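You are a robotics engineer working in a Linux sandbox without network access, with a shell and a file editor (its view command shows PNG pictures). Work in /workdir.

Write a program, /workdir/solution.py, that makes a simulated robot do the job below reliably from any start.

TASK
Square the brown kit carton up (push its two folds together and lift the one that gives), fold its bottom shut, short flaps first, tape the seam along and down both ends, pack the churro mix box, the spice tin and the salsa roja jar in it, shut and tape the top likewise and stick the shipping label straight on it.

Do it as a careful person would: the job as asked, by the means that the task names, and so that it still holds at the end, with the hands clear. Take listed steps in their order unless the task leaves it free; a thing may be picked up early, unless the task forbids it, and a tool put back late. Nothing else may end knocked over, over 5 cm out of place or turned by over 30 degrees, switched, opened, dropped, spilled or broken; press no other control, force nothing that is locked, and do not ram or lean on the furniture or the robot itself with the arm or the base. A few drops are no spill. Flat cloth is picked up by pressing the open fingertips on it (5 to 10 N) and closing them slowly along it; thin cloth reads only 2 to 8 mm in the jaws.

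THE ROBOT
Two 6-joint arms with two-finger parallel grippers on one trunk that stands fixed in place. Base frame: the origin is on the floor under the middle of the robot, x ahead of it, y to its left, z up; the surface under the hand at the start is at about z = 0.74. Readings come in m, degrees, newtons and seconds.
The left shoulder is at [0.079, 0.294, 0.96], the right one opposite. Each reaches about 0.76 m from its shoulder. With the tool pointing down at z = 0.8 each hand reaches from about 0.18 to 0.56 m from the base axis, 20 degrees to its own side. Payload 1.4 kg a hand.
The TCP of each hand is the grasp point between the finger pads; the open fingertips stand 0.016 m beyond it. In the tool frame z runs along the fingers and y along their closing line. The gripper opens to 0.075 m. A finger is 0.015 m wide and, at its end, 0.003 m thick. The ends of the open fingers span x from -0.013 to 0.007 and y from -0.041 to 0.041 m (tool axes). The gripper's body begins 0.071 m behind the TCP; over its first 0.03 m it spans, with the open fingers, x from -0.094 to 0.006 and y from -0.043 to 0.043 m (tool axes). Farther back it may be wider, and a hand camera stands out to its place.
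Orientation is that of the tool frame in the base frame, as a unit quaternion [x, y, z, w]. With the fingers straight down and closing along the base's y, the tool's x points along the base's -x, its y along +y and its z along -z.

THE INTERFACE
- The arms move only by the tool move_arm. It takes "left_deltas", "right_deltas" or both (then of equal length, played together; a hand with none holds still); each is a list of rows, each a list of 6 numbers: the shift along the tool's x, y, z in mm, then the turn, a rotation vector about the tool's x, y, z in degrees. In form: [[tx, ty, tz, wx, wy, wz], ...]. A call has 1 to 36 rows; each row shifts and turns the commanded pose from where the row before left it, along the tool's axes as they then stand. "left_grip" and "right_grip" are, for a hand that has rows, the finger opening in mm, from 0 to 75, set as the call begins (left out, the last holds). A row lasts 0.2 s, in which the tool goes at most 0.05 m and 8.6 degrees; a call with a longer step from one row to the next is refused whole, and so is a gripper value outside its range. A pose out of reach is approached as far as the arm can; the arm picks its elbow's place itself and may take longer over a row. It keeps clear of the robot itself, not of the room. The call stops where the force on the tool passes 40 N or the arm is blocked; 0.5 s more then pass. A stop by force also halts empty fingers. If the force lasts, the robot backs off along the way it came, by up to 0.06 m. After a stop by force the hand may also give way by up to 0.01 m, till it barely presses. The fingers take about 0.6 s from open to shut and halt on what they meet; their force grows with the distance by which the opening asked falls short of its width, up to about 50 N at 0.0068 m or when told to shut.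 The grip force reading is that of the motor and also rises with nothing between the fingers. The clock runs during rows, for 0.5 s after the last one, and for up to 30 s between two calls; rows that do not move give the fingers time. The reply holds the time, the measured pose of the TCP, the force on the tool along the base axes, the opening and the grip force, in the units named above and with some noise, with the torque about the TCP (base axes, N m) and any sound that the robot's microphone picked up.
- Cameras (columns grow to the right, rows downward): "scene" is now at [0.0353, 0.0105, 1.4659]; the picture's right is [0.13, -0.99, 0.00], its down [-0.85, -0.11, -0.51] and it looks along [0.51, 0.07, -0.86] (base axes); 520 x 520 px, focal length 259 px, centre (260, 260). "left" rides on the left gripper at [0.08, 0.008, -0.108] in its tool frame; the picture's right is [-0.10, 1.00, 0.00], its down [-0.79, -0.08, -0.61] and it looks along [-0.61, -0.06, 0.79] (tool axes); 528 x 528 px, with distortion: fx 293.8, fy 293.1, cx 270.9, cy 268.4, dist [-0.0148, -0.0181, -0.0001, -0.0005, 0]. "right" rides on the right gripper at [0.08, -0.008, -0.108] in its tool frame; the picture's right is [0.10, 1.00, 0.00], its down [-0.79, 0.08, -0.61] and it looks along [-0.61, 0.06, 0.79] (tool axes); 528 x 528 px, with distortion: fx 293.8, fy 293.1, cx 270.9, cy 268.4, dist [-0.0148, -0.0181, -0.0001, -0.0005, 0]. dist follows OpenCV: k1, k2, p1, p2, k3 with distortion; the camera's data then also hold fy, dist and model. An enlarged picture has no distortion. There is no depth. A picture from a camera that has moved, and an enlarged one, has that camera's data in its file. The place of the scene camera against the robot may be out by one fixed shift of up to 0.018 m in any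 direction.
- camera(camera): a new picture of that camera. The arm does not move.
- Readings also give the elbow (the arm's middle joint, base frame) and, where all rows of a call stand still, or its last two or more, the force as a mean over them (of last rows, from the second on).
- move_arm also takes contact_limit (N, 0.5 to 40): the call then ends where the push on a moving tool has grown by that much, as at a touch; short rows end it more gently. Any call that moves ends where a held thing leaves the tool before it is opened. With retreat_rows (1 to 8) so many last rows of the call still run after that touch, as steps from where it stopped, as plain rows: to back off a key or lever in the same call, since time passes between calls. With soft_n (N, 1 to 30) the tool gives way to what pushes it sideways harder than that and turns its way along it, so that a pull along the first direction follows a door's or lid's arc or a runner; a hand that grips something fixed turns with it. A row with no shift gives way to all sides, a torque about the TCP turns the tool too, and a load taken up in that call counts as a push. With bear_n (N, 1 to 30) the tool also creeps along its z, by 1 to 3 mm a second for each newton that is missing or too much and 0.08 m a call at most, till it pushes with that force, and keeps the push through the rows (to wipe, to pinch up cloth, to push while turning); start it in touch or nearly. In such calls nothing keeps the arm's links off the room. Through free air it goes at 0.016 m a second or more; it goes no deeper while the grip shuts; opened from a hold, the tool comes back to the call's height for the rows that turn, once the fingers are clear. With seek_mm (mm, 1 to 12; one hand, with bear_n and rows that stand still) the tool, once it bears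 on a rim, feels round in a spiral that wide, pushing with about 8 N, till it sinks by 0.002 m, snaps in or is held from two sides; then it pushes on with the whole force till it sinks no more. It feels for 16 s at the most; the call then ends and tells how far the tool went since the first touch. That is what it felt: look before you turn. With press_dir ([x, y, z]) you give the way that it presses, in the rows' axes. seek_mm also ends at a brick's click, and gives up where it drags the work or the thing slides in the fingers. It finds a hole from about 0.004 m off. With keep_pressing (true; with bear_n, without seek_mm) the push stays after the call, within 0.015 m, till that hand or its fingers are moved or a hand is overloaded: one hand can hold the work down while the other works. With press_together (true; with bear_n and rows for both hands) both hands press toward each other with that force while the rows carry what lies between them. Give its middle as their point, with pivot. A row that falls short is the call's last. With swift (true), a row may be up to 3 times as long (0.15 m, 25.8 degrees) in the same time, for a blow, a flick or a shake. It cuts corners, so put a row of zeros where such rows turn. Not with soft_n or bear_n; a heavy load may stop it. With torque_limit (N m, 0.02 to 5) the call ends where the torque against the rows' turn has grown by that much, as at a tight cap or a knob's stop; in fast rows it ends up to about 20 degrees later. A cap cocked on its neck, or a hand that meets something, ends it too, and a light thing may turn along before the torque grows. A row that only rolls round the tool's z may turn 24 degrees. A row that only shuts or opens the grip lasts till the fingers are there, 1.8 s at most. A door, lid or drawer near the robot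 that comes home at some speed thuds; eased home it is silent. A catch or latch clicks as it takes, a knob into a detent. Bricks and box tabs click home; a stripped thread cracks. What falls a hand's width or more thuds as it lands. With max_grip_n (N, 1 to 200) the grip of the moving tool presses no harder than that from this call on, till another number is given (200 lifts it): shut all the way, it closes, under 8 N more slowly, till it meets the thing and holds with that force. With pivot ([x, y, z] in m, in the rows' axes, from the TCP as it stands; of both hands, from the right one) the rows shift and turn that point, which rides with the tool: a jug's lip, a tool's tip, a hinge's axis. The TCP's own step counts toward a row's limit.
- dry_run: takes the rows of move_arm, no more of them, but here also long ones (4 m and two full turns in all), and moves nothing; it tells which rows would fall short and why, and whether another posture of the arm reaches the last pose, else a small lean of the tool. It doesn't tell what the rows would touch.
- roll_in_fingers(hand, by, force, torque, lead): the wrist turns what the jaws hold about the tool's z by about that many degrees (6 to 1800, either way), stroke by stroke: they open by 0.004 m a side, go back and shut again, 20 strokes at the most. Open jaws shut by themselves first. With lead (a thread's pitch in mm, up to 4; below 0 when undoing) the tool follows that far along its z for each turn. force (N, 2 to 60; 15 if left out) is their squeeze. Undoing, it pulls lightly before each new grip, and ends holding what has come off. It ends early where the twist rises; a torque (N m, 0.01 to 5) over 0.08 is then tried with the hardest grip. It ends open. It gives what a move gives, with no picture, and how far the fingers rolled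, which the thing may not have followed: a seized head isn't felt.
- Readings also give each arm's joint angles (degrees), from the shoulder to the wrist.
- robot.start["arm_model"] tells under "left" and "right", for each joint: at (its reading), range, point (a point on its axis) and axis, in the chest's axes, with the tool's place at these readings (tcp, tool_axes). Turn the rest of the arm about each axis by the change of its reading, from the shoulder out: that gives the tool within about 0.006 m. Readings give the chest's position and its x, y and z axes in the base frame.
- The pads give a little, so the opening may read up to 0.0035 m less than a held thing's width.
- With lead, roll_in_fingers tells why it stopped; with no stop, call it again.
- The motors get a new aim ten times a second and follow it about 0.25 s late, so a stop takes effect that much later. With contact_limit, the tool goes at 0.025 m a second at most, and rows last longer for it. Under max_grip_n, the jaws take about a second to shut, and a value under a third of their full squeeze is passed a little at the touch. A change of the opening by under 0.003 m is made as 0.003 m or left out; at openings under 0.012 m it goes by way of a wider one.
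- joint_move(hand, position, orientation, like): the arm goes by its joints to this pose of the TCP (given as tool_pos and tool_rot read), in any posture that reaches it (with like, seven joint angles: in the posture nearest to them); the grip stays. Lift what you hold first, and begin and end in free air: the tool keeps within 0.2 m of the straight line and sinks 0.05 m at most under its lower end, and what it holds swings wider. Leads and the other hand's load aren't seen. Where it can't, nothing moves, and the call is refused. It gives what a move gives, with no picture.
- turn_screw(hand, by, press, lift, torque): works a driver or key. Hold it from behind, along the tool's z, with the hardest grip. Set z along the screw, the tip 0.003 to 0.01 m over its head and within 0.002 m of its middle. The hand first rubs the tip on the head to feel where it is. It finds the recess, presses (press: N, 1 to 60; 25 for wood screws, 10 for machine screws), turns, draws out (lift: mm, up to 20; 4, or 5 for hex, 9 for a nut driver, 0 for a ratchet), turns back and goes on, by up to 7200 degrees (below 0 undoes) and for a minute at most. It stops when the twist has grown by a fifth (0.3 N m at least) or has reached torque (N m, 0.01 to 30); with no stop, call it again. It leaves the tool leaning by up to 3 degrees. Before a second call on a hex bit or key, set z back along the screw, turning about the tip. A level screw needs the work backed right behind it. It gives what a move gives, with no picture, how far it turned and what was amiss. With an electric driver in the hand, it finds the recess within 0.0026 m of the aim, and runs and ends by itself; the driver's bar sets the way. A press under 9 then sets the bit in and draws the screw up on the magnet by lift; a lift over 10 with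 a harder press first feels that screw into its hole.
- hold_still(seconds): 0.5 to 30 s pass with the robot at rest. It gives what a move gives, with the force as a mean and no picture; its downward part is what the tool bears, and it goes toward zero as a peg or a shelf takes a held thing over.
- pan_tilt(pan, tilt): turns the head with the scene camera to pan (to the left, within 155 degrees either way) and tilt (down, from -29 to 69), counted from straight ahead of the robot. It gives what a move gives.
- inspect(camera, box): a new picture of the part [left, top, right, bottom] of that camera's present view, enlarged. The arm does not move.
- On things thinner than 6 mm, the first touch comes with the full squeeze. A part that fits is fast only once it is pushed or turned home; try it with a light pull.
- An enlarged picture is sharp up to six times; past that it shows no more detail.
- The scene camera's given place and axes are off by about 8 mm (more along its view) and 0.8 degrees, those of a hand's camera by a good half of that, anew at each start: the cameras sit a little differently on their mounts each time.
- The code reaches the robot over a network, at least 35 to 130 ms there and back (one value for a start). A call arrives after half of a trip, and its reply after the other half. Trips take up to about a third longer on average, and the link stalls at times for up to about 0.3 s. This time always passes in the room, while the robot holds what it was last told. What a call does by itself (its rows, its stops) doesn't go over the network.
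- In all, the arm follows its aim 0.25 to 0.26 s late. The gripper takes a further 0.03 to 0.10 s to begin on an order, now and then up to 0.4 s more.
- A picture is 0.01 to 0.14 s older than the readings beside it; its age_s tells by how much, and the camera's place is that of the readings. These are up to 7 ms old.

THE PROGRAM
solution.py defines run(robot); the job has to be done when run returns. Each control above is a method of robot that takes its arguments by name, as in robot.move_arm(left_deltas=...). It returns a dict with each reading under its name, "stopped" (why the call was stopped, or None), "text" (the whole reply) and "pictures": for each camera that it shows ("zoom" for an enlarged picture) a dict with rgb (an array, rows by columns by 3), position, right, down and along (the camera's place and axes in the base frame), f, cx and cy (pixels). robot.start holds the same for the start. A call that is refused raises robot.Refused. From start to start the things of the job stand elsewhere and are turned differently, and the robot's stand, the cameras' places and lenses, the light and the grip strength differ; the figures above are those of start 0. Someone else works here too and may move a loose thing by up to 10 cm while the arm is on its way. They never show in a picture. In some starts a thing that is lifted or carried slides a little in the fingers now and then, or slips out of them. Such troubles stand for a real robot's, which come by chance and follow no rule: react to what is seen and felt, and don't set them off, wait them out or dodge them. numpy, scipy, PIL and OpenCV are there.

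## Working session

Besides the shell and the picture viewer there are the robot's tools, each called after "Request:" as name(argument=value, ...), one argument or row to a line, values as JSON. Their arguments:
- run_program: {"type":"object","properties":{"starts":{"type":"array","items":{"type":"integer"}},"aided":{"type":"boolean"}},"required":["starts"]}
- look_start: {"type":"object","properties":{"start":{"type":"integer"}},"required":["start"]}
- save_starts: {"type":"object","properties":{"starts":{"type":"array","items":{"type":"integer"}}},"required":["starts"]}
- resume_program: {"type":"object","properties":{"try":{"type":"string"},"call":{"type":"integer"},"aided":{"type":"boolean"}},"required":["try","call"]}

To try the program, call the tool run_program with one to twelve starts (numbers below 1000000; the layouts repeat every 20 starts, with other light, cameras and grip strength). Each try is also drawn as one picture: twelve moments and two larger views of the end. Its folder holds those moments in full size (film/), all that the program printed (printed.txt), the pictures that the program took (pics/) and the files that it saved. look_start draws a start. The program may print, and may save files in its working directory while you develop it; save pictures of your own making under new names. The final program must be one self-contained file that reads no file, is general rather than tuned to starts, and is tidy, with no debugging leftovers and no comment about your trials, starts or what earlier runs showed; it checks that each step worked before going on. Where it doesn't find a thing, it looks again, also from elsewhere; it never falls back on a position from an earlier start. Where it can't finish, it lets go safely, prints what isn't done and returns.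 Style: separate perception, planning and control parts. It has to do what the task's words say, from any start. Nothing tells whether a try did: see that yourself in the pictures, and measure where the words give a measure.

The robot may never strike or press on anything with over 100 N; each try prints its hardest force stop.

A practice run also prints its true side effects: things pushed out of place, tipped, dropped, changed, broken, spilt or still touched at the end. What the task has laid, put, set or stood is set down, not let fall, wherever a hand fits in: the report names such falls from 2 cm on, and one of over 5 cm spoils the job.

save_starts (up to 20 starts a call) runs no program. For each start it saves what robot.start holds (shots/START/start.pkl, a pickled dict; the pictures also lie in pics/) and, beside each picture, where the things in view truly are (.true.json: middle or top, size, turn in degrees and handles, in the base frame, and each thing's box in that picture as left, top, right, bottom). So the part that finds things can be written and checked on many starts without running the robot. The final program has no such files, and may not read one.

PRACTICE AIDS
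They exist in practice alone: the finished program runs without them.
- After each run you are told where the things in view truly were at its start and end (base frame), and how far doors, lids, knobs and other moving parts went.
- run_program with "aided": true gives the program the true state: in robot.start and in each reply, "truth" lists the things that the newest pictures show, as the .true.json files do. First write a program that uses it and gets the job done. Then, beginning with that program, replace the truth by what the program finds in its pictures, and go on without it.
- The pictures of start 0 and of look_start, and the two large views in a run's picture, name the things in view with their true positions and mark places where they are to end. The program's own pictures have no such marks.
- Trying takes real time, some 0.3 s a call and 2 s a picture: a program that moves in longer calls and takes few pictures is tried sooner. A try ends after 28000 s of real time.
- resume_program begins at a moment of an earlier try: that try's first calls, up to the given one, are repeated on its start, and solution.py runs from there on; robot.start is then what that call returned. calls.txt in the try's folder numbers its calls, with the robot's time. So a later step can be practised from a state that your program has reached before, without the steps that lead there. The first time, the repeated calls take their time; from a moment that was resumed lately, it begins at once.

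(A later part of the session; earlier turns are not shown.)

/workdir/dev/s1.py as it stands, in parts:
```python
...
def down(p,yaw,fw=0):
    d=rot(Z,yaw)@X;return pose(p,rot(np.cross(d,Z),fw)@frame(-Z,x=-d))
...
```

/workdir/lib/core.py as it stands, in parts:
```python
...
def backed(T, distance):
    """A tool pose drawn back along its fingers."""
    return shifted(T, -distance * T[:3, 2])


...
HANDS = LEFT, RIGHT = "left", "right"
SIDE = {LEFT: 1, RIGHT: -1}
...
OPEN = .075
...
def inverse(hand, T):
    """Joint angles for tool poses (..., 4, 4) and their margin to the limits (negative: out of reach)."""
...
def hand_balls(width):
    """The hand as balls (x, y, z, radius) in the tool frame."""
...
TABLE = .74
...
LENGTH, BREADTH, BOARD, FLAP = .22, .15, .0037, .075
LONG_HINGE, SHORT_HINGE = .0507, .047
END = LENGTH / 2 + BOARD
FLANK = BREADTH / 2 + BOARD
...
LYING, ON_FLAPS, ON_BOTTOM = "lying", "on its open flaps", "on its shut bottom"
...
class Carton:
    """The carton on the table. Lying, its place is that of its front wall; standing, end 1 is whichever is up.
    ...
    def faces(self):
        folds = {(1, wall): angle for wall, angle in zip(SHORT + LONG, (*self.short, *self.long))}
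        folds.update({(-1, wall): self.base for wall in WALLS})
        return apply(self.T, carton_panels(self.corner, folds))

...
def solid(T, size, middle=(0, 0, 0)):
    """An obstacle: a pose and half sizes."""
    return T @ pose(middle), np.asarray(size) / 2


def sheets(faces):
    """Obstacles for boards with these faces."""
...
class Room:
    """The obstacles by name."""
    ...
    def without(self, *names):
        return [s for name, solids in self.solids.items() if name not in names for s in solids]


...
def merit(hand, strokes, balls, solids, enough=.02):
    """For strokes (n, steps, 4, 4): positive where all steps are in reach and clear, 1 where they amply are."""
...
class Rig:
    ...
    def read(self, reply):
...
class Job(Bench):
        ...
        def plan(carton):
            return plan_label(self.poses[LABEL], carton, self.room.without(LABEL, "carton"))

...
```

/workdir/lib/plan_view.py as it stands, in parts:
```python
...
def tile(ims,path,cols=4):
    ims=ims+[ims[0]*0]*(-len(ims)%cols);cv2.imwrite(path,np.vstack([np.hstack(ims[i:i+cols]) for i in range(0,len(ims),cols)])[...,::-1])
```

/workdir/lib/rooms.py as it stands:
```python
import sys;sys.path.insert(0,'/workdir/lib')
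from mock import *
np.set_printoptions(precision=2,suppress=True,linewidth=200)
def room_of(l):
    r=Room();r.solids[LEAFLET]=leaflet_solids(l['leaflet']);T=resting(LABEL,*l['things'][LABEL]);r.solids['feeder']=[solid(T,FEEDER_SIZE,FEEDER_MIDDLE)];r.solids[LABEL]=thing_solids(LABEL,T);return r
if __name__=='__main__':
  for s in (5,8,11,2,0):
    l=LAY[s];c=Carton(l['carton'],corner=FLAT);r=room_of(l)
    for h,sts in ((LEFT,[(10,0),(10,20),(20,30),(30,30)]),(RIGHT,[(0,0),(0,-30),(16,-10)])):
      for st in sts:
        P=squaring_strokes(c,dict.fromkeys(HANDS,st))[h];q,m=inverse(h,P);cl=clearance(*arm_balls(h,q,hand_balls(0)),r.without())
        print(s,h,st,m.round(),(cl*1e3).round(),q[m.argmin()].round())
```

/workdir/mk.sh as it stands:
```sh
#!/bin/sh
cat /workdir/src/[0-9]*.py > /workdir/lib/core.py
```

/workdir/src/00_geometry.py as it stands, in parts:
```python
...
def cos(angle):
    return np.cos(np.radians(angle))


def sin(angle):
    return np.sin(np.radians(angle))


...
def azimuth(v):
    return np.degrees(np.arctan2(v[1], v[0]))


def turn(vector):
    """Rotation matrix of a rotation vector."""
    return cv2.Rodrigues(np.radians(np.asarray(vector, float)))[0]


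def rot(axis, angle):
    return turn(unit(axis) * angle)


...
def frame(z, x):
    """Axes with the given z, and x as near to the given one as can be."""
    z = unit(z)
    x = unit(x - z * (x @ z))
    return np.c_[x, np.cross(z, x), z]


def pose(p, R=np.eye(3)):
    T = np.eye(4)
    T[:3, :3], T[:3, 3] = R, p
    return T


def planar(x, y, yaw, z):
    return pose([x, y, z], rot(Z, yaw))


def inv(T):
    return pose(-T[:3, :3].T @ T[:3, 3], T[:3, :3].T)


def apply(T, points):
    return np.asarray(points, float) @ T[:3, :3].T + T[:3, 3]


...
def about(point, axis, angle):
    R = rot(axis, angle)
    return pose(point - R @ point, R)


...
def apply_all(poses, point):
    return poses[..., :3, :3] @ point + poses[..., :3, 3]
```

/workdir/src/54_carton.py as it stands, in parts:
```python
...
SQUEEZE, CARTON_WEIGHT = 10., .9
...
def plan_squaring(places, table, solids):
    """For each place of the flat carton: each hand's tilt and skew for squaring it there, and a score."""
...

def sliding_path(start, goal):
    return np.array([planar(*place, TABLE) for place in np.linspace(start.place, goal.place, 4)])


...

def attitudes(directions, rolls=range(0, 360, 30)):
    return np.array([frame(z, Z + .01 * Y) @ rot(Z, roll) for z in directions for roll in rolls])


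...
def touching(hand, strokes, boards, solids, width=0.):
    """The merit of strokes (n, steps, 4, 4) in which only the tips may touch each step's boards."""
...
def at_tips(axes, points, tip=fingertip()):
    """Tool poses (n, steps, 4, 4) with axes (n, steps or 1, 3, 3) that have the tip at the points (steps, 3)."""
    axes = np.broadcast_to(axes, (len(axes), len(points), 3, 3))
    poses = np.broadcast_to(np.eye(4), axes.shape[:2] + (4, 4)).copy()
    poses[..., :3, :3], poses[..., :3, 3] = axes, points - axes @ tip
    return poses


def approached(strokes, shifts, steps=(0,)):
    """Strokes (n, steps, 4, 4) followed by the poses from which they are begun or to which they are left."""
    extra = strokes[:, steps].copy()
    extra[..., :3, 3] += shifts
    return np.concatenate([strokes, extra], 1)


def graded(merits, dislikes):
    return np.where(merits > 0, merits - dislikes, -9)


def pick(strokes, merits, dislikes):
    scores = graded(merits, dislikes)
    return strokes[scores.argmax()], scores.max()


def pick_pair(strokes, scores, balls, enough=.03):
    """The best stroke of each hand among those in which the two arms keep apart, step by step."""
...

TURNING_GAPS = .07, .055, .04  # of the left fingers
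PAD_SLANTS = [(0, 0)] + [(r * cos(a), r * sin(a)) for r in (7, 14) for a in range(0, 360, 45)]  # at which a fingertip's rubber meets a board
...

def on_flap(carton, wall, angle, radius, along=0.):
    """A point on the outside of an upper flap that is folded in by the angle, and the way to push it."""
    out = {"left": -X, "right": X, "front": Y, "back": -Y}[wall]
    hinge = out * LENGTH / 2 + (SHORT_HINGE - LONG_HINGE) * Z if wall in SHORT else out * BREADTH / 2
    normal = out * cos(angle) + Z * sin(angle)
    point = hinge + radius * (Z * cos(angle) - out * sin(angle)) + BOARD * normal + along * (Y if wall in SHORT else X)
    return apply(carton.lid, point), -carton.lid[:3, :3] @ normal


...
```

```bash
cd /workdir; for s in runs/035_start*; do echo "== $s"; grep -E "see (square_up/)?slide_flat|slide_flat" $s/log.txt | cut -c1-130 | head -5; done 2>/dev/null | head -60; grep -n "def whole" -A32 lib/*.py | cut -d- -f3- | head -50
```

```text
== runs/035_start0
[58 89s]  see slide_flat/expect_carton 0.93 lying [377 -79 -74] c2 [0 0 0 0] err [6 1 -1] c2 [0 -0 0 0]
[63 94s]  see square_up/slide_flat 0.94 lying [366 -79 -76] c2 [0 0 0 0] err [6 1 -1] c2 [0 -0 0 0]
[65 98s]  see slide_flat/expect_carton 0.86 lying [366 -79 -76] c2 [0 0 0 0] err [6 1 -1] c2 [0 -0 0 0]
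[70 104s]  see square_up/slide_flat 0.95 lying [361 -79 -77] c2 [0 0 0 0] err [6 1 -1] c2 [0 -0 0 0]
[83 118s]  see slide_flat/expect_carton 0.88 lying [361 -79 -77] c2 [0 0 0 0] err [6 1 -1] c2 [0 -0 0 0]
== runs/035_start1
[58 99s]  see slide_flat/expect_carton 0.86 lying [491 -144 -88] c2 [0 0 0 0] err [-10 -3 -0] c2 [0 -0 0 0]
[63 107s]  see square_up/slide_flat 0.99 lying [416 -123 -98] c2 [0 0 0 0] err [-10 -3 -0] c2 [0 -0 0 0]
== runs/035_start12
[69 105s]  see slide_flat/expect_carton 0.75 lying [530 -242 -101] c2 [0 0 0 0] err [-9 2 0] c2 [0 -0 0 0]
[74 114s]  see square_up/slide_flat 0.76 lying [380 -94 -95] c2 [0 0 0 0] err [-10 2 0] c2 [0 -0 0 0]
== runs/035_start13
[47 78s]  see slide_flat/expect_carton 0.89 lying [425 -67 -80] c2 [0 0 0 0] err [-3 -5 -1] c2 [0 -0 0 0]
[52 85s]  see square_up/slide_flat 0.92 lying [396 -28 -89] c2 [0 0 0 0] err [-2 -4 -0] c2 [0 -0 0 0]
== runs/035_start14
[58 84s]  see slide_flat/expect_carton 0.65 lying [485 -209 -102] c2 [0 0 0 0] err [-8 5 0] c2 [0 -0 0 0]
[63 91s]  see square_up/slide_flat 0.88 lying [441 -136 -107] c2 [0 0 0 0] err [-8 4 -0] c2 [0 -0 0 0]
== runs/035_start15
[49 76s]  see slide_flat/expect_carton 0.72 lying [508 -93 -78] c2 [0 0 0 0] err [-13 4 -0] c2 [0 -0 0 0]
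[54 83s]  see square_up/slide_flat 0.93 lying [407 -117 -97] c2 [0 0 0 0] err [-12 2 -0] c2 [0 -0 0 0]
== runs/035_start16
[36 57s]  see slide_flat/expect_carton 0.85 lying [523 -76 -94] c2 [0 0 0 0] err [-5 7 0] c2 [0 -0 0 0]
[41 64s]  see square_up/slide_flat 0.99 lying [441 -30 -94] c2 [0 0 0 0] err [-87 53 0] c2 [0 -0 0 0]
== runs/035_start17
[49 73s]  see slide_flat/expect_carton 0.87 lying [495 -35 -91] c2 [0 0 0 0] err [-5 -5 -1] c2 [0 -0 0 0]
[54 80s]  see square_up/slide_flat 0.95 lying [466 25 -92] c2 [0 0 0 0] err [-2 -6 -0] c2 [0 -0 0 0]
== runs/035_start18
[60 96s]  see slide_flat/expect_carton 0.89 lying [509 -244 -90] c2 [0 0 0 0] err [-4 -8 -1] c2 [0 -0 0 0]
[65 104s]  see square_up/slide_flat 0.96 lying [428 -140 -100] c2 [0 0 0 0] err [-1 -7 -2] c2 [0 -0 0 0]
[67 107s]  see slide_flat/expect_carton 0.92 lying [428 -140 -100] c2 [0 0 0 0] err [-1 -7 -2] c2 [0 -0 0 0]
[72 113s]  see square_up/slide_flat 0.95 lying [412 -118 -101] c2 [0 0 0 0] err [-17 15 -3] c2 [0 -0 0 0]
== runs/035_start19
[38 60s]  see slide_flat/expect_carton 0.91 lying [430 -93 -79] c2 [0 0 0 0] err [-3 0 -0] c2 [0 -0 0 0]
[43 67s]  see square_up/slide_flat 0.94 lying [345 -88 -89] c2 [0 0 0 0] err [-3 1 0] c2 [0 -0 0 0]
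== runs/035_start2
[58 89s]  see slide_flat/expect_carton 0.82 lying [492 -178 -90] c2 [0 0 0 0] err [-8 2 0] c2 [0 -0 0 0]
[63 97s]  see square_up/slide_flat 0.98 lying [395 -118 -99] c2 [0 0 0 0] err [-9 0 1] c2 [0 -0 0 0]
== runs/035_start5
[64 93s]  see slide_flat/expect_carton 0.81 lying [515 -214 -65] c2 [0 0 0 0] err [-4 1 -0] c2 [0 -0 0 0]
[69 100s]  see square_up/slide_flat 0.82 lying [435 -117 -64] c2 [0 0 0 0] err [-3 1 -0] c2 [0 -0 0 0]
[71 104s]  see slide_flat/expect_carton 0.82 lying [435 -117 -64] c2 [0 0 0 0] err [-3 1 -0] c2 [0 -0 0 0]
[76 110s]  see square_up/slide_flat 0.81 lying [420 -108 -68] c2 [0 0 0 0] err [-2 1 -1] c2 [0 -0 0 0]
[78 113s]  see slide_flat/expect_carton 0.78 lying [420 -108 -68] c2 [0 0 0 0] err [-2 1 -1] c2 [0 -0 0 0]
lib/harness.py:153:def whole(robot,resume=None,first=0,last=99):
    Bench.belief=lambda b:b.carton and b.carton.faces()
    b=load(resume) if resume else Job(robot)
    trace(b);watch(b);spy_on(b)
    if DRY: robot.r.job=b
    try:
        for k,step in list(enumerate(b.steps()))[first:last]:
            b.attempt(*step[1:]);say('DONE',k,step[0]);save(b,str(k))
            if k in(3,8,9) and not DRY: snap(b,b.carton.lid[:3,3],.16)
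    except Failure: traceback.print_exc(limit=-3,file=sys.stdout)
    if last==99:
        b.let_go()
        if GUN in b.homes: b.return_gun()
        b.let_go()
        if b.carton.stance==ON_BOTTOM and not DRY: ends(b)
    return b
```

```bash
cd /workdir; for s in 0 1 5 13; do echo "== $s"; grep -E "break_open" runs/035_start$s/trace.txt | cut -c1-175 | sed 's/square\/break_open\///; s/break_open\/stroke//' | head -5; done
```

```text
== 0
71 106s travel L lag[-3 -2 2] F[0 2 -1] w0 R lag[-1 2 -3] F[-0 0 0] w7 | [355 -80 742] -76 0 c2 [0 -0 0 0]  
75 108s stroke L lag[-6 -5 -2] F[-3 -1 5] w0 R lag[0 -0 2] F[-3 -4 7] w6 | [355 -80 742] -76 0 c2 [0 -0 0 0]  
76 109s stroke L lag[-6 -5 -0] F[-4 -2 6] w0 R lag[0 -0 1] F[-2 -1 5] w6 | [355 -80 742] -76 0 c2 [0 -0 0 0]  
77 110s stroke L lag[0 0 0] F[-1 -1 2] w0 R lag[0 0 0] F[-0 0 1] w7 | [355 -80 742] -76 0 c2 [0 -0 0 0]  stopped in row 5 (left hand): the force on the tool 
89 127s travel L lag[-3 0 -5] F[-0 2 0] w0 R lag[-0 -1 -0] F[-0 -1 1] w7 | [353 -80 742] -77 0 c2 [0 -0 0 0]  
== 1
64 111s travel L lag[-0 1 5] F[-0 -2 1] w0 R lag[-0 1 0] F[-0 -1 0] w6 | [426 -120 742] -98 0 c2 [0 -0 0 0]  
68 113s stroke L lag[-4 -4 0] F[-1 -2 4] w0 R lag[4 2 1] F[5 5 2] w6 | [426 -120 742] -98 0 c2 [0 -0 0 0]  
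69 114s stroke L lag[-4 -4 0] F[-1 -2 4] w0 R lag[3 2 -0] F[1 0 3] w6 | [426 -120 742] -98 0 c2 [0 -0 0 0]  
70 118s stroke L lag[7 -5 2] F[-11 -2 3] w0 R lag[-9 -2 4] F[12 3 -2] w6 | [421 -121 746] -98 2 c15 [0 -0 0 0]  
== 5
== 13
53 88s travel L lag[1 3 1] F[-0 2 0] w0 R lag[2 2 2] F[0 -0 0] w6 | [398 -24 742] -89 0 c2 [0 -0 0 0]  
57 90s stroke L lag[-2 -2 -0] F[-1 -1 4] w0 R lag[2 -1 -1] F[-1 -3 5] w6 | [398 -24 742] -89 0 c2 [0 -0 0 0]  
58 90s stroke L lag[-2 -2 0] F[-2 -1 5] w0 R lag[2 -1 0] F[-0 -1 3] w6 | [398 -24 742] -89 0 c2 [0 -0 0 0]  
59 94s stroke L lag[6 -3 1] F[-10 1 1] w0 R lag[-10 -4 5] F[7 -1 1] w6 | [397 -24 745] -88 1 c16 [0 -0 0 0]  
```

```bash
cd /workdir; python - <<'E'
p='src/54_carton.py';s=open(p).read()
a=s.index("def sliding_path(");b=s.index("def attitudes(")
s=s[:a]+s[b:]
a=s.index("TURNING_GAPS = ");b=s.index("def on_flap(")
new='''PAD_SLANTS = [(0, 0)] + [(r * cos(a), r * sin(a)) for r in (7, 14) for a in range(0, 360, 45)]  # up to here the rubber meets a board
BARE_SLANTS = [(r * cos(a), r * sin(a)) for r in (28, 42, 55) for a in range(0, 360, 45)]


def slanted(normal, slants, rolls=range(0, 360, 30)):
    """Tool axes that lean from a board's inward normal by these angles toward the tool's x and y, and how far they lean."""
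    leans = np.array([turn([y, -x, 0]) for x, y in slants])
    return (attitudes([normal], rolls)[:, None] @ leans).reshape(-1, 3, 3), np.tile(np.linalg.norm(slants, axis=1), len(rolls))


def plan_sliding(start, goal, table, solids):
    """Fingertips pressed on the flat carton along its way, and their opening: both hands steer it, or else the right one draws it."""
    path = np.array([planar(*place, TABLE) for place in np.linspace(start.place, goal.place, 4)])

    def presses(hand, alongs, slants, width):
        axes, leans = slanted(-Z, slants)
        spots = np.array([(x, y, .009 + .02 * max(x, 0)) for x in alongs for y in (0, -.035, -.075)])
        strokes = np.concatenate([path @ at_tips(axes[:, None], spot[None]) for spot in spots])
        merits = merit(hand, approached(strokes, .03 * Z), hand_balls(width), solids, .012) * (strokes[..., 0, 3].min(1) > table[0] + .03)
        return strokes, graded(merits, np.tile(leans / 50, len(spots)) + np.repeat(3 * np.abs(spots - [alongs[0], 0, 0]).sum(1), len(axes)))

    if abs(goal.place[2] - start.place[2]) > 5:
        strokes, scores = {}, {}
        for hand, alongs in ((LEFT, (-.06, -.085, -.02)), (RIGHT, (.17, .22))):
            strokes[hand], scores[hand] = presses(hand, alongs, PAD_SLANTS, 0)
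        poses, score = pick_pair(strokes, scores, dict.fromkeys(HANDS, hand_balls(0)))
        if score > -9:
            return (poses, 0), score
    strokes, scores = presses(RIGHT, (.075, .03, .12), [(0, 0), (8, 0), (15, 0), (-12, 0)], OPEN)
    return ({RIGHT: strokes[scores.argmax()]}, OPEN), scores.max()


def turning_path(start, goal, angle, lift):
    """Poses of the carton as it is lifted, rolled about its length and set down."""
    corners = apply(inv(start.T), start.faces().reshape(-1, 3))
    path = [start.T]
    for t in np.linspace(0, 1, 2 + max(1, abs(angle) // 22)):
        place = start.place + (goal.place - start.place) * t
        middle = start.T[:3, 3] + (goal.T[:3, 3] - start.T[:3, 3]) * t
        R = rot(Z, place[2] - start.place[2]) @ start.T[:3, :3] @ rot(X, angle * t)
        path.append(pose([*middle[:2], TABLE + lift - (corners @ R[2]).min()], R))
    return np.array(path + [pose(goal.T[:3, 3], path[-1][:3, :3])])


LEADING_GAP, CREASE_STIFFNESS = .04, .009  # of the fingers round a flap; N m a degree


def plan_leading(start, goal, angle, solids):
    """A hand and its poses as it leads the carton by a long flap, whose crease yields to a lifted carton's weight."""
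    path = turning_path(start, goal, angle, .012 if angle else .002)
    end, walls = (-1, [1]) if start.stance == LYING else (1, [1, -1])
    styles = np.array(list(itertools.product((0, -.03, .03), range(-60, 61, 15), (-1, 1))))
    plans = []
    for wall in walls:
        crease = np.array([0, end * LONG_HINGE, wall * (BREADTH + BOARD) / 2])
        sags = [np.cross(T[:3, :3] @ crease, CARTON_WEIGHT * Z) @ T[:3, 0] / CREASE_STIFFNESS * bool(angle) for T in path[1:-1]]
        flaps = path @ np.array([about(crease, X, -sag) for sag in (0, *sags, 0)])
        grips = np.array([pose(crease + [along, end * .045, 0], rot(Z, lean) @ frame(-end * Y, side * X)) for along, lean, side in styles])
        strokes = flaps @ grips[:, None]
        others = np.delete(start.faces(), 4 + 2 * (1 + wall) + (end > 0), 0)
        for hand in HANDS:
            merits = touching(hand, approached(strokes, -.06 * strokes[:, [0, -1], :3, 2], (0, -1)), [sheets(others)], solids, LEADING_GAP)
            poses, score = pick(strokes, merits, np.abs(styles) @ [6, .004, 0])
            plans.append(((hand, poses), score))
    return max(plans, key=lambda plan: plan[1])


TURNING_GAPS = .07, .055, .04  # of the left fingers


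def plan_turning(start, goal, angle, solids):
    """For a carton with a shut end: the left hand's two fingertips turn it, the right hand's one is its pivot."""
    path = turning_path(start, goal, angle, .015 if angle else .003)
    ends = {hand: apply_all(path, -SIDE[hand] * END * X) for hand in HANDS}
    boards = [[solid(T, [2 * END, .25, 2 * FLANK])] for T in path]
    styles = np.array(list(itertools.product([-14, -7, 0, 6, 12] + [-45, -30, 28] * (not angle), range(0, 360, 15))))
    grips = np.array([rot(X, roll) @ frame(X, Z) @ rot(Y, skew) for skew, roll in styles])
    left = at_tips(path[:, :3, :3] @ grips[:, None], ends[LEFT])
    outward = .025 * path[[0, -1], :3, 0]
    picks = [(*pick(left, touching(LEFT, approached(left, -outward, (0, -1)), boards, solids, width),
                    np.abs(styles[:, 0]) / 70 + 15 * (TURNING_GAPS[0] - width)), width) for width in TURNING_GAPS]
    left, left_score, width = max(picks, key=lambda found: found[1])
    yaws = np.array([rot(Z, azimuth(T[:3, 0])) for T in path])
    axes, leans = slanted(-X, PAD_SLANTS + BARE_SLANTS)
    right = at_tips(yaws @ axes[:, None], ends[RIGHT])
    right, right_score = pick(right, touching(RIGHT, approached(right, outward, (0, -1)), boards, solids), leans / 100)
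    return ({LEFT: left, RIGHT: right}, path[:, :3, 0], width), min(left_score, right_score)


def plan_laying(start, goal, solids):
    """Where to lay the carton that stands bottom up, so that it can be led from there to stand on its bottom at the goal."""
    ways = [Carton((start.place + goal.place) / 2 + shift, short=90, long=90) for shift in ((0, 0, 0), (.03, 0, -6), (.02, -.04, -6))]
    scores = [min(plan_turning(start, lying, -90, solids)[1], plan_leading(lying, goal, -90, solids)[1]) for lying in ways]
    return ways[np.argmax(scores)], max(scores)


'''
s=s[:a]+new+s[b:];open(p,'w').write(s)
E
sed -n 97,101p src/00_geometry.py; ./mk.sh; cat > dev/m1.py <<'E'
import sys;sys.path.insert(0,'/workdir/lib')
from rooms import *
import time
S=Room().without();mode=sys.argv[1];tp=(.425,-.165,-82)
def sc(x,y,d):
    p=(x,y,d)
    if mode=='up': (h,P),s=plan_leading(Carton(p),Carton(tp,ON_FLAPS),-90,S);return s,h
    if mode=='up2': (h,P),s=plan_leading(Carton(p,short=90,long=90),Carton((.4,-.035,-88),ON_BOTTOM),-90,S);return s,h
    if mode=='lay': return plan_turning(Carton(tp,ON_FLAPS,short=90,long=90),Carton(p,short=90,long=90),-90,S)[1],' '
ds=range(-110,-65,10);print(mode,list(ds));t=time.time()
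for x in (.35,.39,.43,.47):
    print(x,' | '.join(' '.join('%2d%s'%(10*v,h[0]) if v>-9 else ' . ' for v,h in [sc(x,y,d) for d in ds]) for y in (-.16,-.1,-.04,.02)))
print(time.time()-t)
E
python dev/m1.py up & python dev/m1.py up2 >/tmp/o; wait; cat /tmp/o; python dev/m1.py lay
```

```text
def about(point, axis, angle):
    R = rot(axis, angle)
    return pose(point - R @ point, R)


up [-110, -100, -90, -80, -70]
up2 [-110, -100, -90, -80, -70]
lay [-110, -100, -90, -80, -70]
0.35  .   1   5   5   .  |  .   1   2   5   .  |  .   .   1   3   .  |  .   .  -1   1   2 
0.39  .   1   5   6   0  |  .   1   2   6   0  |  .   .   1   2   4  |  .   .   .   1   2 
0.43  .   1   5   6   5  |  .   .   1   5   5  |  .   .   1   2   6  |  .   .   .   1   2 
0.47  .   0   4   6   5  |  .   .   1   6   5  |  .   .   1   2   6  |  .   .   .   1   3 
2.7655372619628906Traceback (most recent call last):
Traceback (most recent call last):
  File "/workdir/dev/m1.py", line 12, in <module>
    print(x,' | '.join(' '.join('%2d%s'%(10*v,h[0]) if v>-9 else ' . ' for v,h in [sc(x,y,d) for d in ds]) for y in (-.16,-.1,-.04,.02)))
            ~~~~~~~~~~^^^^^^^^^^^^^^^^^^^^^^^^^^^^^^^^^^^^^^^^^^^^^^^^^^^^^^^^^^^^^^^^^^^^^^^^^^^^^^^^^^^^^^^^^^^^^^^^^^^^^^^^^^^^^^^^^^
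  File "/workdir/dev/m1.py", line 12, in <genexpr>
    print(x,' | '.join(' '.join('%2d%s'%(10*v,h[0]) if v>-9 else ' . ' for v,h in [sc(x,y,d) for d in ds]) for y in (-.16,-.1,-.04,.02)))
                                                                                   ~~^^^^^^^
  File "/workdir/dev/m1.py", line 8, in sc
    if mode=='up2': (h,P),s=plan_leading(Carton(p,short=90,long=90),Carton((.4,-.035,-88),ON_BOTTOM),-90,S);return s,h
                            ~~~~~~~~~~~~^^^^^^^^^^^^^^^^^^^^^^^^^^^^^^^^^^^^^^^^^^^^^^^^^^^^^^^^^^^^^^^^^^^
  File "/workdir/lib/core.py", line 1359, in plan_leading
    merits = touching(hand, approached(strokes, -.06 * strokes[:, [0, -1], :3, 2], (0, -1)), [sheets(others)], solids, LEADING_GAP)
                            ~~~~~~~~~~^^^^^^^^^^^^^^^^^^^^^^^^^^^^^^^^^^^^^^^^^^^^^^^^^^^^^
  File "/workdir/lib/core.py", line 1268, in approached
    extra[..., :3, 3] += shifts
ValueError: operands could not be broadcast together with shapes (54,2,3) (2,54,3) (54,2,3) 
  File "/workdir/dev/m1.py", line 12, in <module>
    print(x,' | '.join(' '.join('%2d%s'%(10*v,h[0]) if v>-9 else ' . ' for v,h in [sc(x,y,d) for d in ds]) for y in (-.16,-.1,-.04,.02)))
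            ~~~~~~~~~~^^^^^^^^^^^^^^^^^^^^^^^^^^^^^^^^^^^^^^^^^^^^^^^^^^^^^^^^^^^^^^^^^^^^^^^^^^^^^^^^^^^^^^^^^^^^^^^^^^^^^^^^^^^^^^^^^^
  File "/workdir/dev/m1.py", line 12, in <genexpr>
    print(x,' | '.join(' '.join('%2d%s'%(10*v,h[0]) if v>-9 else ' . ' for v,h in [sc(x,y,d) for d in ds]) for y in (-.16,-.1,-.04,.02)))
                                                                                   ~~^^^^^^^
  File "/workdir/dev/m1.py", line 7, in sc
    if mode=='up': (h,P),s=plan_leading(Carton(p),Carton(tp,ON_FLAPS),-90,S);return s,h
                           ~~~~~~~~~~~~^^^^^^^^^^^^^^^^^^^^^^^^^^^^^^^^^^^^^
  File "/workdir/lib/core.py", line 1359, in plan_leading
    merits = touching(hand, approached(strokes, -.06 * strokes[:, [0, -1], :3, 2], (0, -1)), [sheets(others)], solids, LEADING_GAP)
                            ~~~~~~~~~~^^^^^^^^^^^^^^^^^^^^^^^^^^^^^^^^^^^^^^^^^^^^^^^^^^^^^
  File "/workdir/lib/core.py", line 1268, in approached
    extra[..., :3, 3] += shifts
ValueError: operands could not be broadcast together with shapes (54,2,3) (2,54,3) (54,2,3) 
```

```bash
cd /workdir; sed -i 's/-.06 \* strokes\[:, \[0, -1\], :3, 2\]/-.06 * strokes[:, [0, -1]][..., :3, 2]/' src/54_carton.py; ./mk.sh; python dev/m1.py up & python dev/m1.py up2 >/tmp/o; wait; cat /tmp/o
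```

```text
up [-110, -100, -90, -80, -70]
0.35  .   .   .   .   .  |  .   .   .   .   .  |  .   .   .   .   .  |  .   .   .   .   . 
0.39  .   .   .   .   .  |  .   .   .   .   .  |  .   .   .   .   .  |  .   .   .   .   . 
0.43  .   .   .   .   .  |  .   .   .   .   .  |  .   .   .   .   .  |  .   .   .   .   . 
0.47  .   .   .   .   .  |  .   .   .   .   .  |  .   .   .   .   .  |  .   .   .   .   . 
0.5673787593841553
up2 [-110, -100, -90, -80, -70]
0.35  .   .   .   .   .  |  .   .   .   .   .  |  .   .   .   .   .  |  .   .   .   .   . 
0.39  .   .   .   .   .  |  .   .   .   .   .  |  .   .   .   .   .  |  .   .   .   .   . 
0.43  .   .   .   .   .  |  .   .   .   .   .  |  .   .   .   .   .  |  .   .   .   .   . 
0.47  .   .   .   1l  0l |  .   .   .   .   0l |  .   .   .   .   .  |  .   .   .   .   . 
0.6094915866851807
```

```bash
cd /workdir; cat > dev/m2.py <<'E'
import sys;sys.path.insert(0,'/workdir/lib')
from rooms import *
start,goal=Carton((.43,-.1,-92)),Carton((.425,-.165,-82),ON_FLAPS)
path=turning_path(start,goal,-90,.012);end=-1;wall=1
crease = np.array([0, end * LONG_HINGE, wall * (BREADTH + BOARD) / 2])
sags = [np.cross(path[k][:3, :3] @ crease, CARTON_WEIGHT * Z) @ path[k][:3, 0] / CREASE_STIFFNESS for k in range(1,len(path)-1)];print(np.round(sags))
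flaps = path @ np.array([about(crease, X, -sag) for sag in (0, *sags, 0)])
for hand,lean,side in ((LEFT,-60,1),(LEFT,-45,1),(LEFT,-45,-1),(LEFT,-30,1),(LEFT,-30,-1),(RIGHT,45,1),(RIGHT,45,-1)):
    P=flaps@pose(crease + [0, end * .045, 0], rot(Z, lean) @ frame(-end * Y, side * X));P=np.concatenate([backed(P[0],.06)[None],P,backed(P[-1],.06)[None]])
    q,m=inverse(hand,P);print(hand,lean,side,m.round(),q[0].round(),q[1].round(),q[-3].round())
E
python dev/m2.py
```

```text
[-5. -2.  0.  3.  6.  8.]
left -60 1 [-18.  -6.  -8.  17.   2. -12. -25. -38. -34. -30.] [  40.   45.  151. -106.   68.   90.] [ 44.  46. 138. -94.  72.  90.] [ 34.  49.  69.  15.  46. 156.]
left -45 1 [-22.  -9. -13.  16.   1. -11. -20. -28. -26. -22.] [  53.   45.  155. -110.   96.   90.] [ 52.  45. 142. -97.  95.  90.] [ 35.  58.  40.  51.  54. 146.]
left -45 -1 [-17.  -5. -11.  39.  59.  48. -12. -64. -39. -31.] [  71.   45.  150. -105.  114.  -90.] [ 67.  46. 137. -93. 110. -90.] [ 39.  67.  14.  67.  56. -30.]
left -30 1 [-20.  -9. -15.  13.  -2. -13. -19. -49. -23. -27.] [  66.   45.  153. -108.  124.   90.] [ 60.  45. 141. -97. 118.  90.] [ 37.  68.  14.  81.  64. 141.]
left -30 -1 [  -7.    1.   -7.   46.   64.   23.  -62. -118.  -91.  -94.] [ 79.  46. 140. -95. 137. -90.] [ 72.  48. 129. -87. 130. -90.] [ 41.  67.  14.  80.  66. -34.]
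right 45 1 [-92. -50. -56.   6.  34.  38.  21. -24.   2. -25.] [  46.   91.  179. -180.   93.  -90.] [  45.   57.  171. -138.   92.  -90.] [  8.  64.  14. 111.  45. -91.]
right 45 -1 [-70. -42. -47.  12.  26.  31.  23. -13.   6. -14.] [   7.   72.  176. -158.   54.   90.] [  18.   52.  168. -130.   65.   90.] [  0.  60.  34. 101.  47.  79.]
```

```bash
cd /workdir; python - <<'E'
p='src/54_carton.py';s=open(p).read()
a=s.index("TURNING_GAPS = ");b=s.index("def plan_laying(")
new='''TURNING_GAPS = .07, .055, .04  # of the left fingers


def plan_turning(start, goal, angle, solids):
    """The left hand's two fingertips turn the carton and keep a loose one square; the right hand's one is its pivot."""
    path = turning_path(start, goal, angle, .015 if angle else .003)
    low = start.loose and not angle
    ends = {hand: apply_all(path, -SIDE[hand] * END * X - .05 * low * Z) for hand in HANDS}
    boards = [[solid(T, [2 * END, .25, 2 * FLANK])] for T in path]
    styles = np.array(list(itertools.product([-14, -7, 0, 6, 12] + [-45, -30, 28, 40] * (not angle), range(0, 360, 15))))
    grips = np.array([rot(X, roll) @ frame(X, Z) @ rot(Y, skew) for skew, roll in styles])
    left = at_tips(path[:, :3, :3] @ grips[:, None], ends[LEFT])
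    outward = .025 * path[[0, -1], :3, 0]
    dislikes = np.abs(styles[:, 0]) / 70 + 2 * start.loose * (1 - np.abs(sin(styles[:, 1] + 90 * low)))
    picks = [(*pick(left, touching(LEFT, approached(left, -outward, (0, -1)), boards, solids, width),
                    dislikes + 15 * (TURNING_GAPS[0] - width)), width) for width in TURNING_GAPS]
    left, left_score, width = max(picks, key=lambda found: found[1])
    yaws = np.array([rot(Z, azimuth(T[:3, 0])) for T in path])
    axes, leans = slanted(-X, PAD_SLANTS + BARE_SLANTS)
    right = at_tips(yaws @ axes[:, None], ends[RIGHT])
    right, right_score = pick(right, touching(RIGHT, approached(right, outward, (0, -1)), boards, solids), leans / 100)
    return ({LEFT: left, RIGHT: right}, path[:, :3, 0], width), min(left_score, right_score)


'''
s=s[:a]+new+s[b:];open(p,'w').write(s)
E
./mk.sh; cat > dev/m1.py <<'E'
import sys;sys.path.insert(0,'/workdir/lib')
from rooms import *
import time
S=Room().without();mode=sys.argv[1];tp=(.425,-.165,-82)
def sc(x,y,d):
    p=(x,y,d)
    if mode=='up': return plan_turning(Carton(p),Carton(tp,ON_FLAPS),-90,S)[1],' '
    if mode=='low': return plan_turning(Carton(p),Carton((.42,-.11,-88)),0,S)[1],' '
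    if mode=='sq': return next(plan_squaring([p],(.22,.5,-.8),S))[1],' '
    if mode=='up2': return plan_turning(Carton((.42,-.14,-84),short=90,long=90),Carton(p,ON_BOTTOM),-90,S)[1],' '
    if mode=='half': return max(plan_turning(Carton(tp,ON_FLAPS,short=90,long=90),Carton(p,ON_BOTTOM),a,S)[1] for a in(-180,180)),' '
    if mode=='sh': (h,P),s=plan_leading(Carton(p,ON_BOTTOM,short=90),Carton(tp,ON_BOTTOM,short=90),0,S);return s,h
    if mode=='sh0': (h,P),s=plan_leading(Carton(p,ON_FLAPS,short=90),Carton(tp,ON_FLAPS,short=90),0,S);return s,h
ds=range(-110,-65,10);print(mode,list(ds));t=time.time()
for x in (.35,.39,.43,.47):
    print(x,' | '.join(' '.join('%2d%s'%(10*v,h[0]) if v>-9 else ' . ' for v,h in [sc(x,y,d) for d in ds]) for y in (-.16,-.1,-.04,.02)))
E
for m in up low sq up2 half sh sh0; do python dev/m1.py $m; done
```

```text
up [-110, -100, -90, -80, -70]
0.35  4   0  -6  -16   .  |  0   2  -6  -16   .  |  .  -1  -1  -15   .  |  .   .   .  -9  -21 
0.39  4   2  -1  -10  -20  | -1   1  -1  -10   .  |  .  -2  -1  -6  -21  |  .   .  -4  -2  -16 
0.43  3   5   0  -6  -13  |  .   3   1  -6  -16  |  .  -1   2  -4  -15  |  .   .  -2  -2  -9 
0.47  2   5   2  -1  -7  |  .   5   2  -1  -9  |  .  -1   3  -1  -7  |  .   .   0   2  -6 
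low [-110, -100, -90, -80, -70]
0.35  0   0   0   0   0  |  0   0   0   0   0  |  0   0   0   0   0  |  .   0   0   0   0 
0.39  0   0   0   0   0  |  0   0   0   0   0  |  0   0   0   0   0  |  .   0   0   0   0 
0.43  0   0   0   0   0  |  0   0   0   0   0  | -1   0   0   0   0  |  .   0   0   0   0 
0.47  0   0   0   0   0  |  0   0   0   0   0  |  .   0   0   0   0  |  .   0   0   0   0 
sq [-110, -100, -90, -80, -70]
0.35  .  18  16  13  -80  |  .  19  18  16  11  |  .  19  19  18  16  |  .  19  19  19  18 
0.39 19  18  16   9  -80  | 19  19  18  16  -80  | 19  19  19  18  16  | 19  19  19  18  16 
0.43 19  18  16  -80  -80  | 19  19  18  16  -80  | 19  19  19  16  -80  | 19  19  19  18  16 
0.47 17  18  16  -80  -80  | 17  19  16  -80  -80  | 17  19  18  16  -80  | 17  19  19  16  -80 
up2 [-110, -100, -90, -80, -70]
0.35  .   0   5  -1   .  |  .   0   0   0   .  |  .   .   0   0   .  |  .   .   .   0   0 
0.39  .   0   4   6   .  |  .   .   0   6   .  |  .   .   0   0   .  |  .   .   .   0   0 
0.43  .   .   2   5   0  |  .   .   0   5   0  |  .   .   .   0   4  |  .   .   .   0   0 
0.47  .   .   1   5   5  |  .   .   0   4   5  |  .   .   .   0   6  |  .   .   .   0   0 
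half [-110, -100, -90, -80, -70]
0.35  .   .   .   .   .  |  .   .   .   .   .  |  .   .   .   .   .  |  .   .   .   .   . 
0.39  .   .   .   .   .  |  .   .   .   .   .  |  .   .   .   .   .  |  .   .   .   .   . 
0.43  .   .   .   .   .  |  .   .   .   .   .  |  .   .   .   .   .  |  .   .   .   .   . 
0.47  0   .   .   .   .  |  .   .   .   .   .  |  .   .   .   .   .  |  .   .   .   .   . 
sh [-110, -100, -90, -80, -70]
0.35 10r 10r 10r 10r 10r | 10r 10r 10r 10r 10r |  9r  9r  9r 10r 10r |  9r  9r  9r  9r  9r
0.39 10r 10r 10r 10r 10r |  9r 10r 10r 10r 10r |  9r  9r  9r  9r 10r |  9r  9r  9r  9r  9r
0.43  9r 10r 10r 10r 10r |  9r  9r  9r 10r 10r |  9r  9r  9r  9r 10r |  9r  9r  9r  9r  9r
0.47  9r  9r  9r 10r 10r |  9r  9r  9r 10r  9r |  9r  9r  9r  9r  9r |  9r  9r  9r  8l  9r
sh0 [-110, -100, -90, -80, -70]
0.35  8l  8l  8l  8l  8l |  8l  8l  8l  8l  8l |  8l  8l  8l  8l  8l |  8l  8l  8l  8l  8l
0.39  8l  8l  8l  8l  8l |  8l  8l  8l  8l  8l |  8l  8l  8l  8l  8l |  7l  8l  8l  8l  8l
0.43  8l  8l  8l  8l  8l |  8l  8l  8l  8l  8l |  8l  8l  8l  8l  8l |  5l  8l  8l  8l  8l
0.47  7l  8l  8l  8l  8l |  7l  8l  8l  8l  8l |  5l  8l  8l  8l  8l |  1r  8l  8l  8l  8l
```

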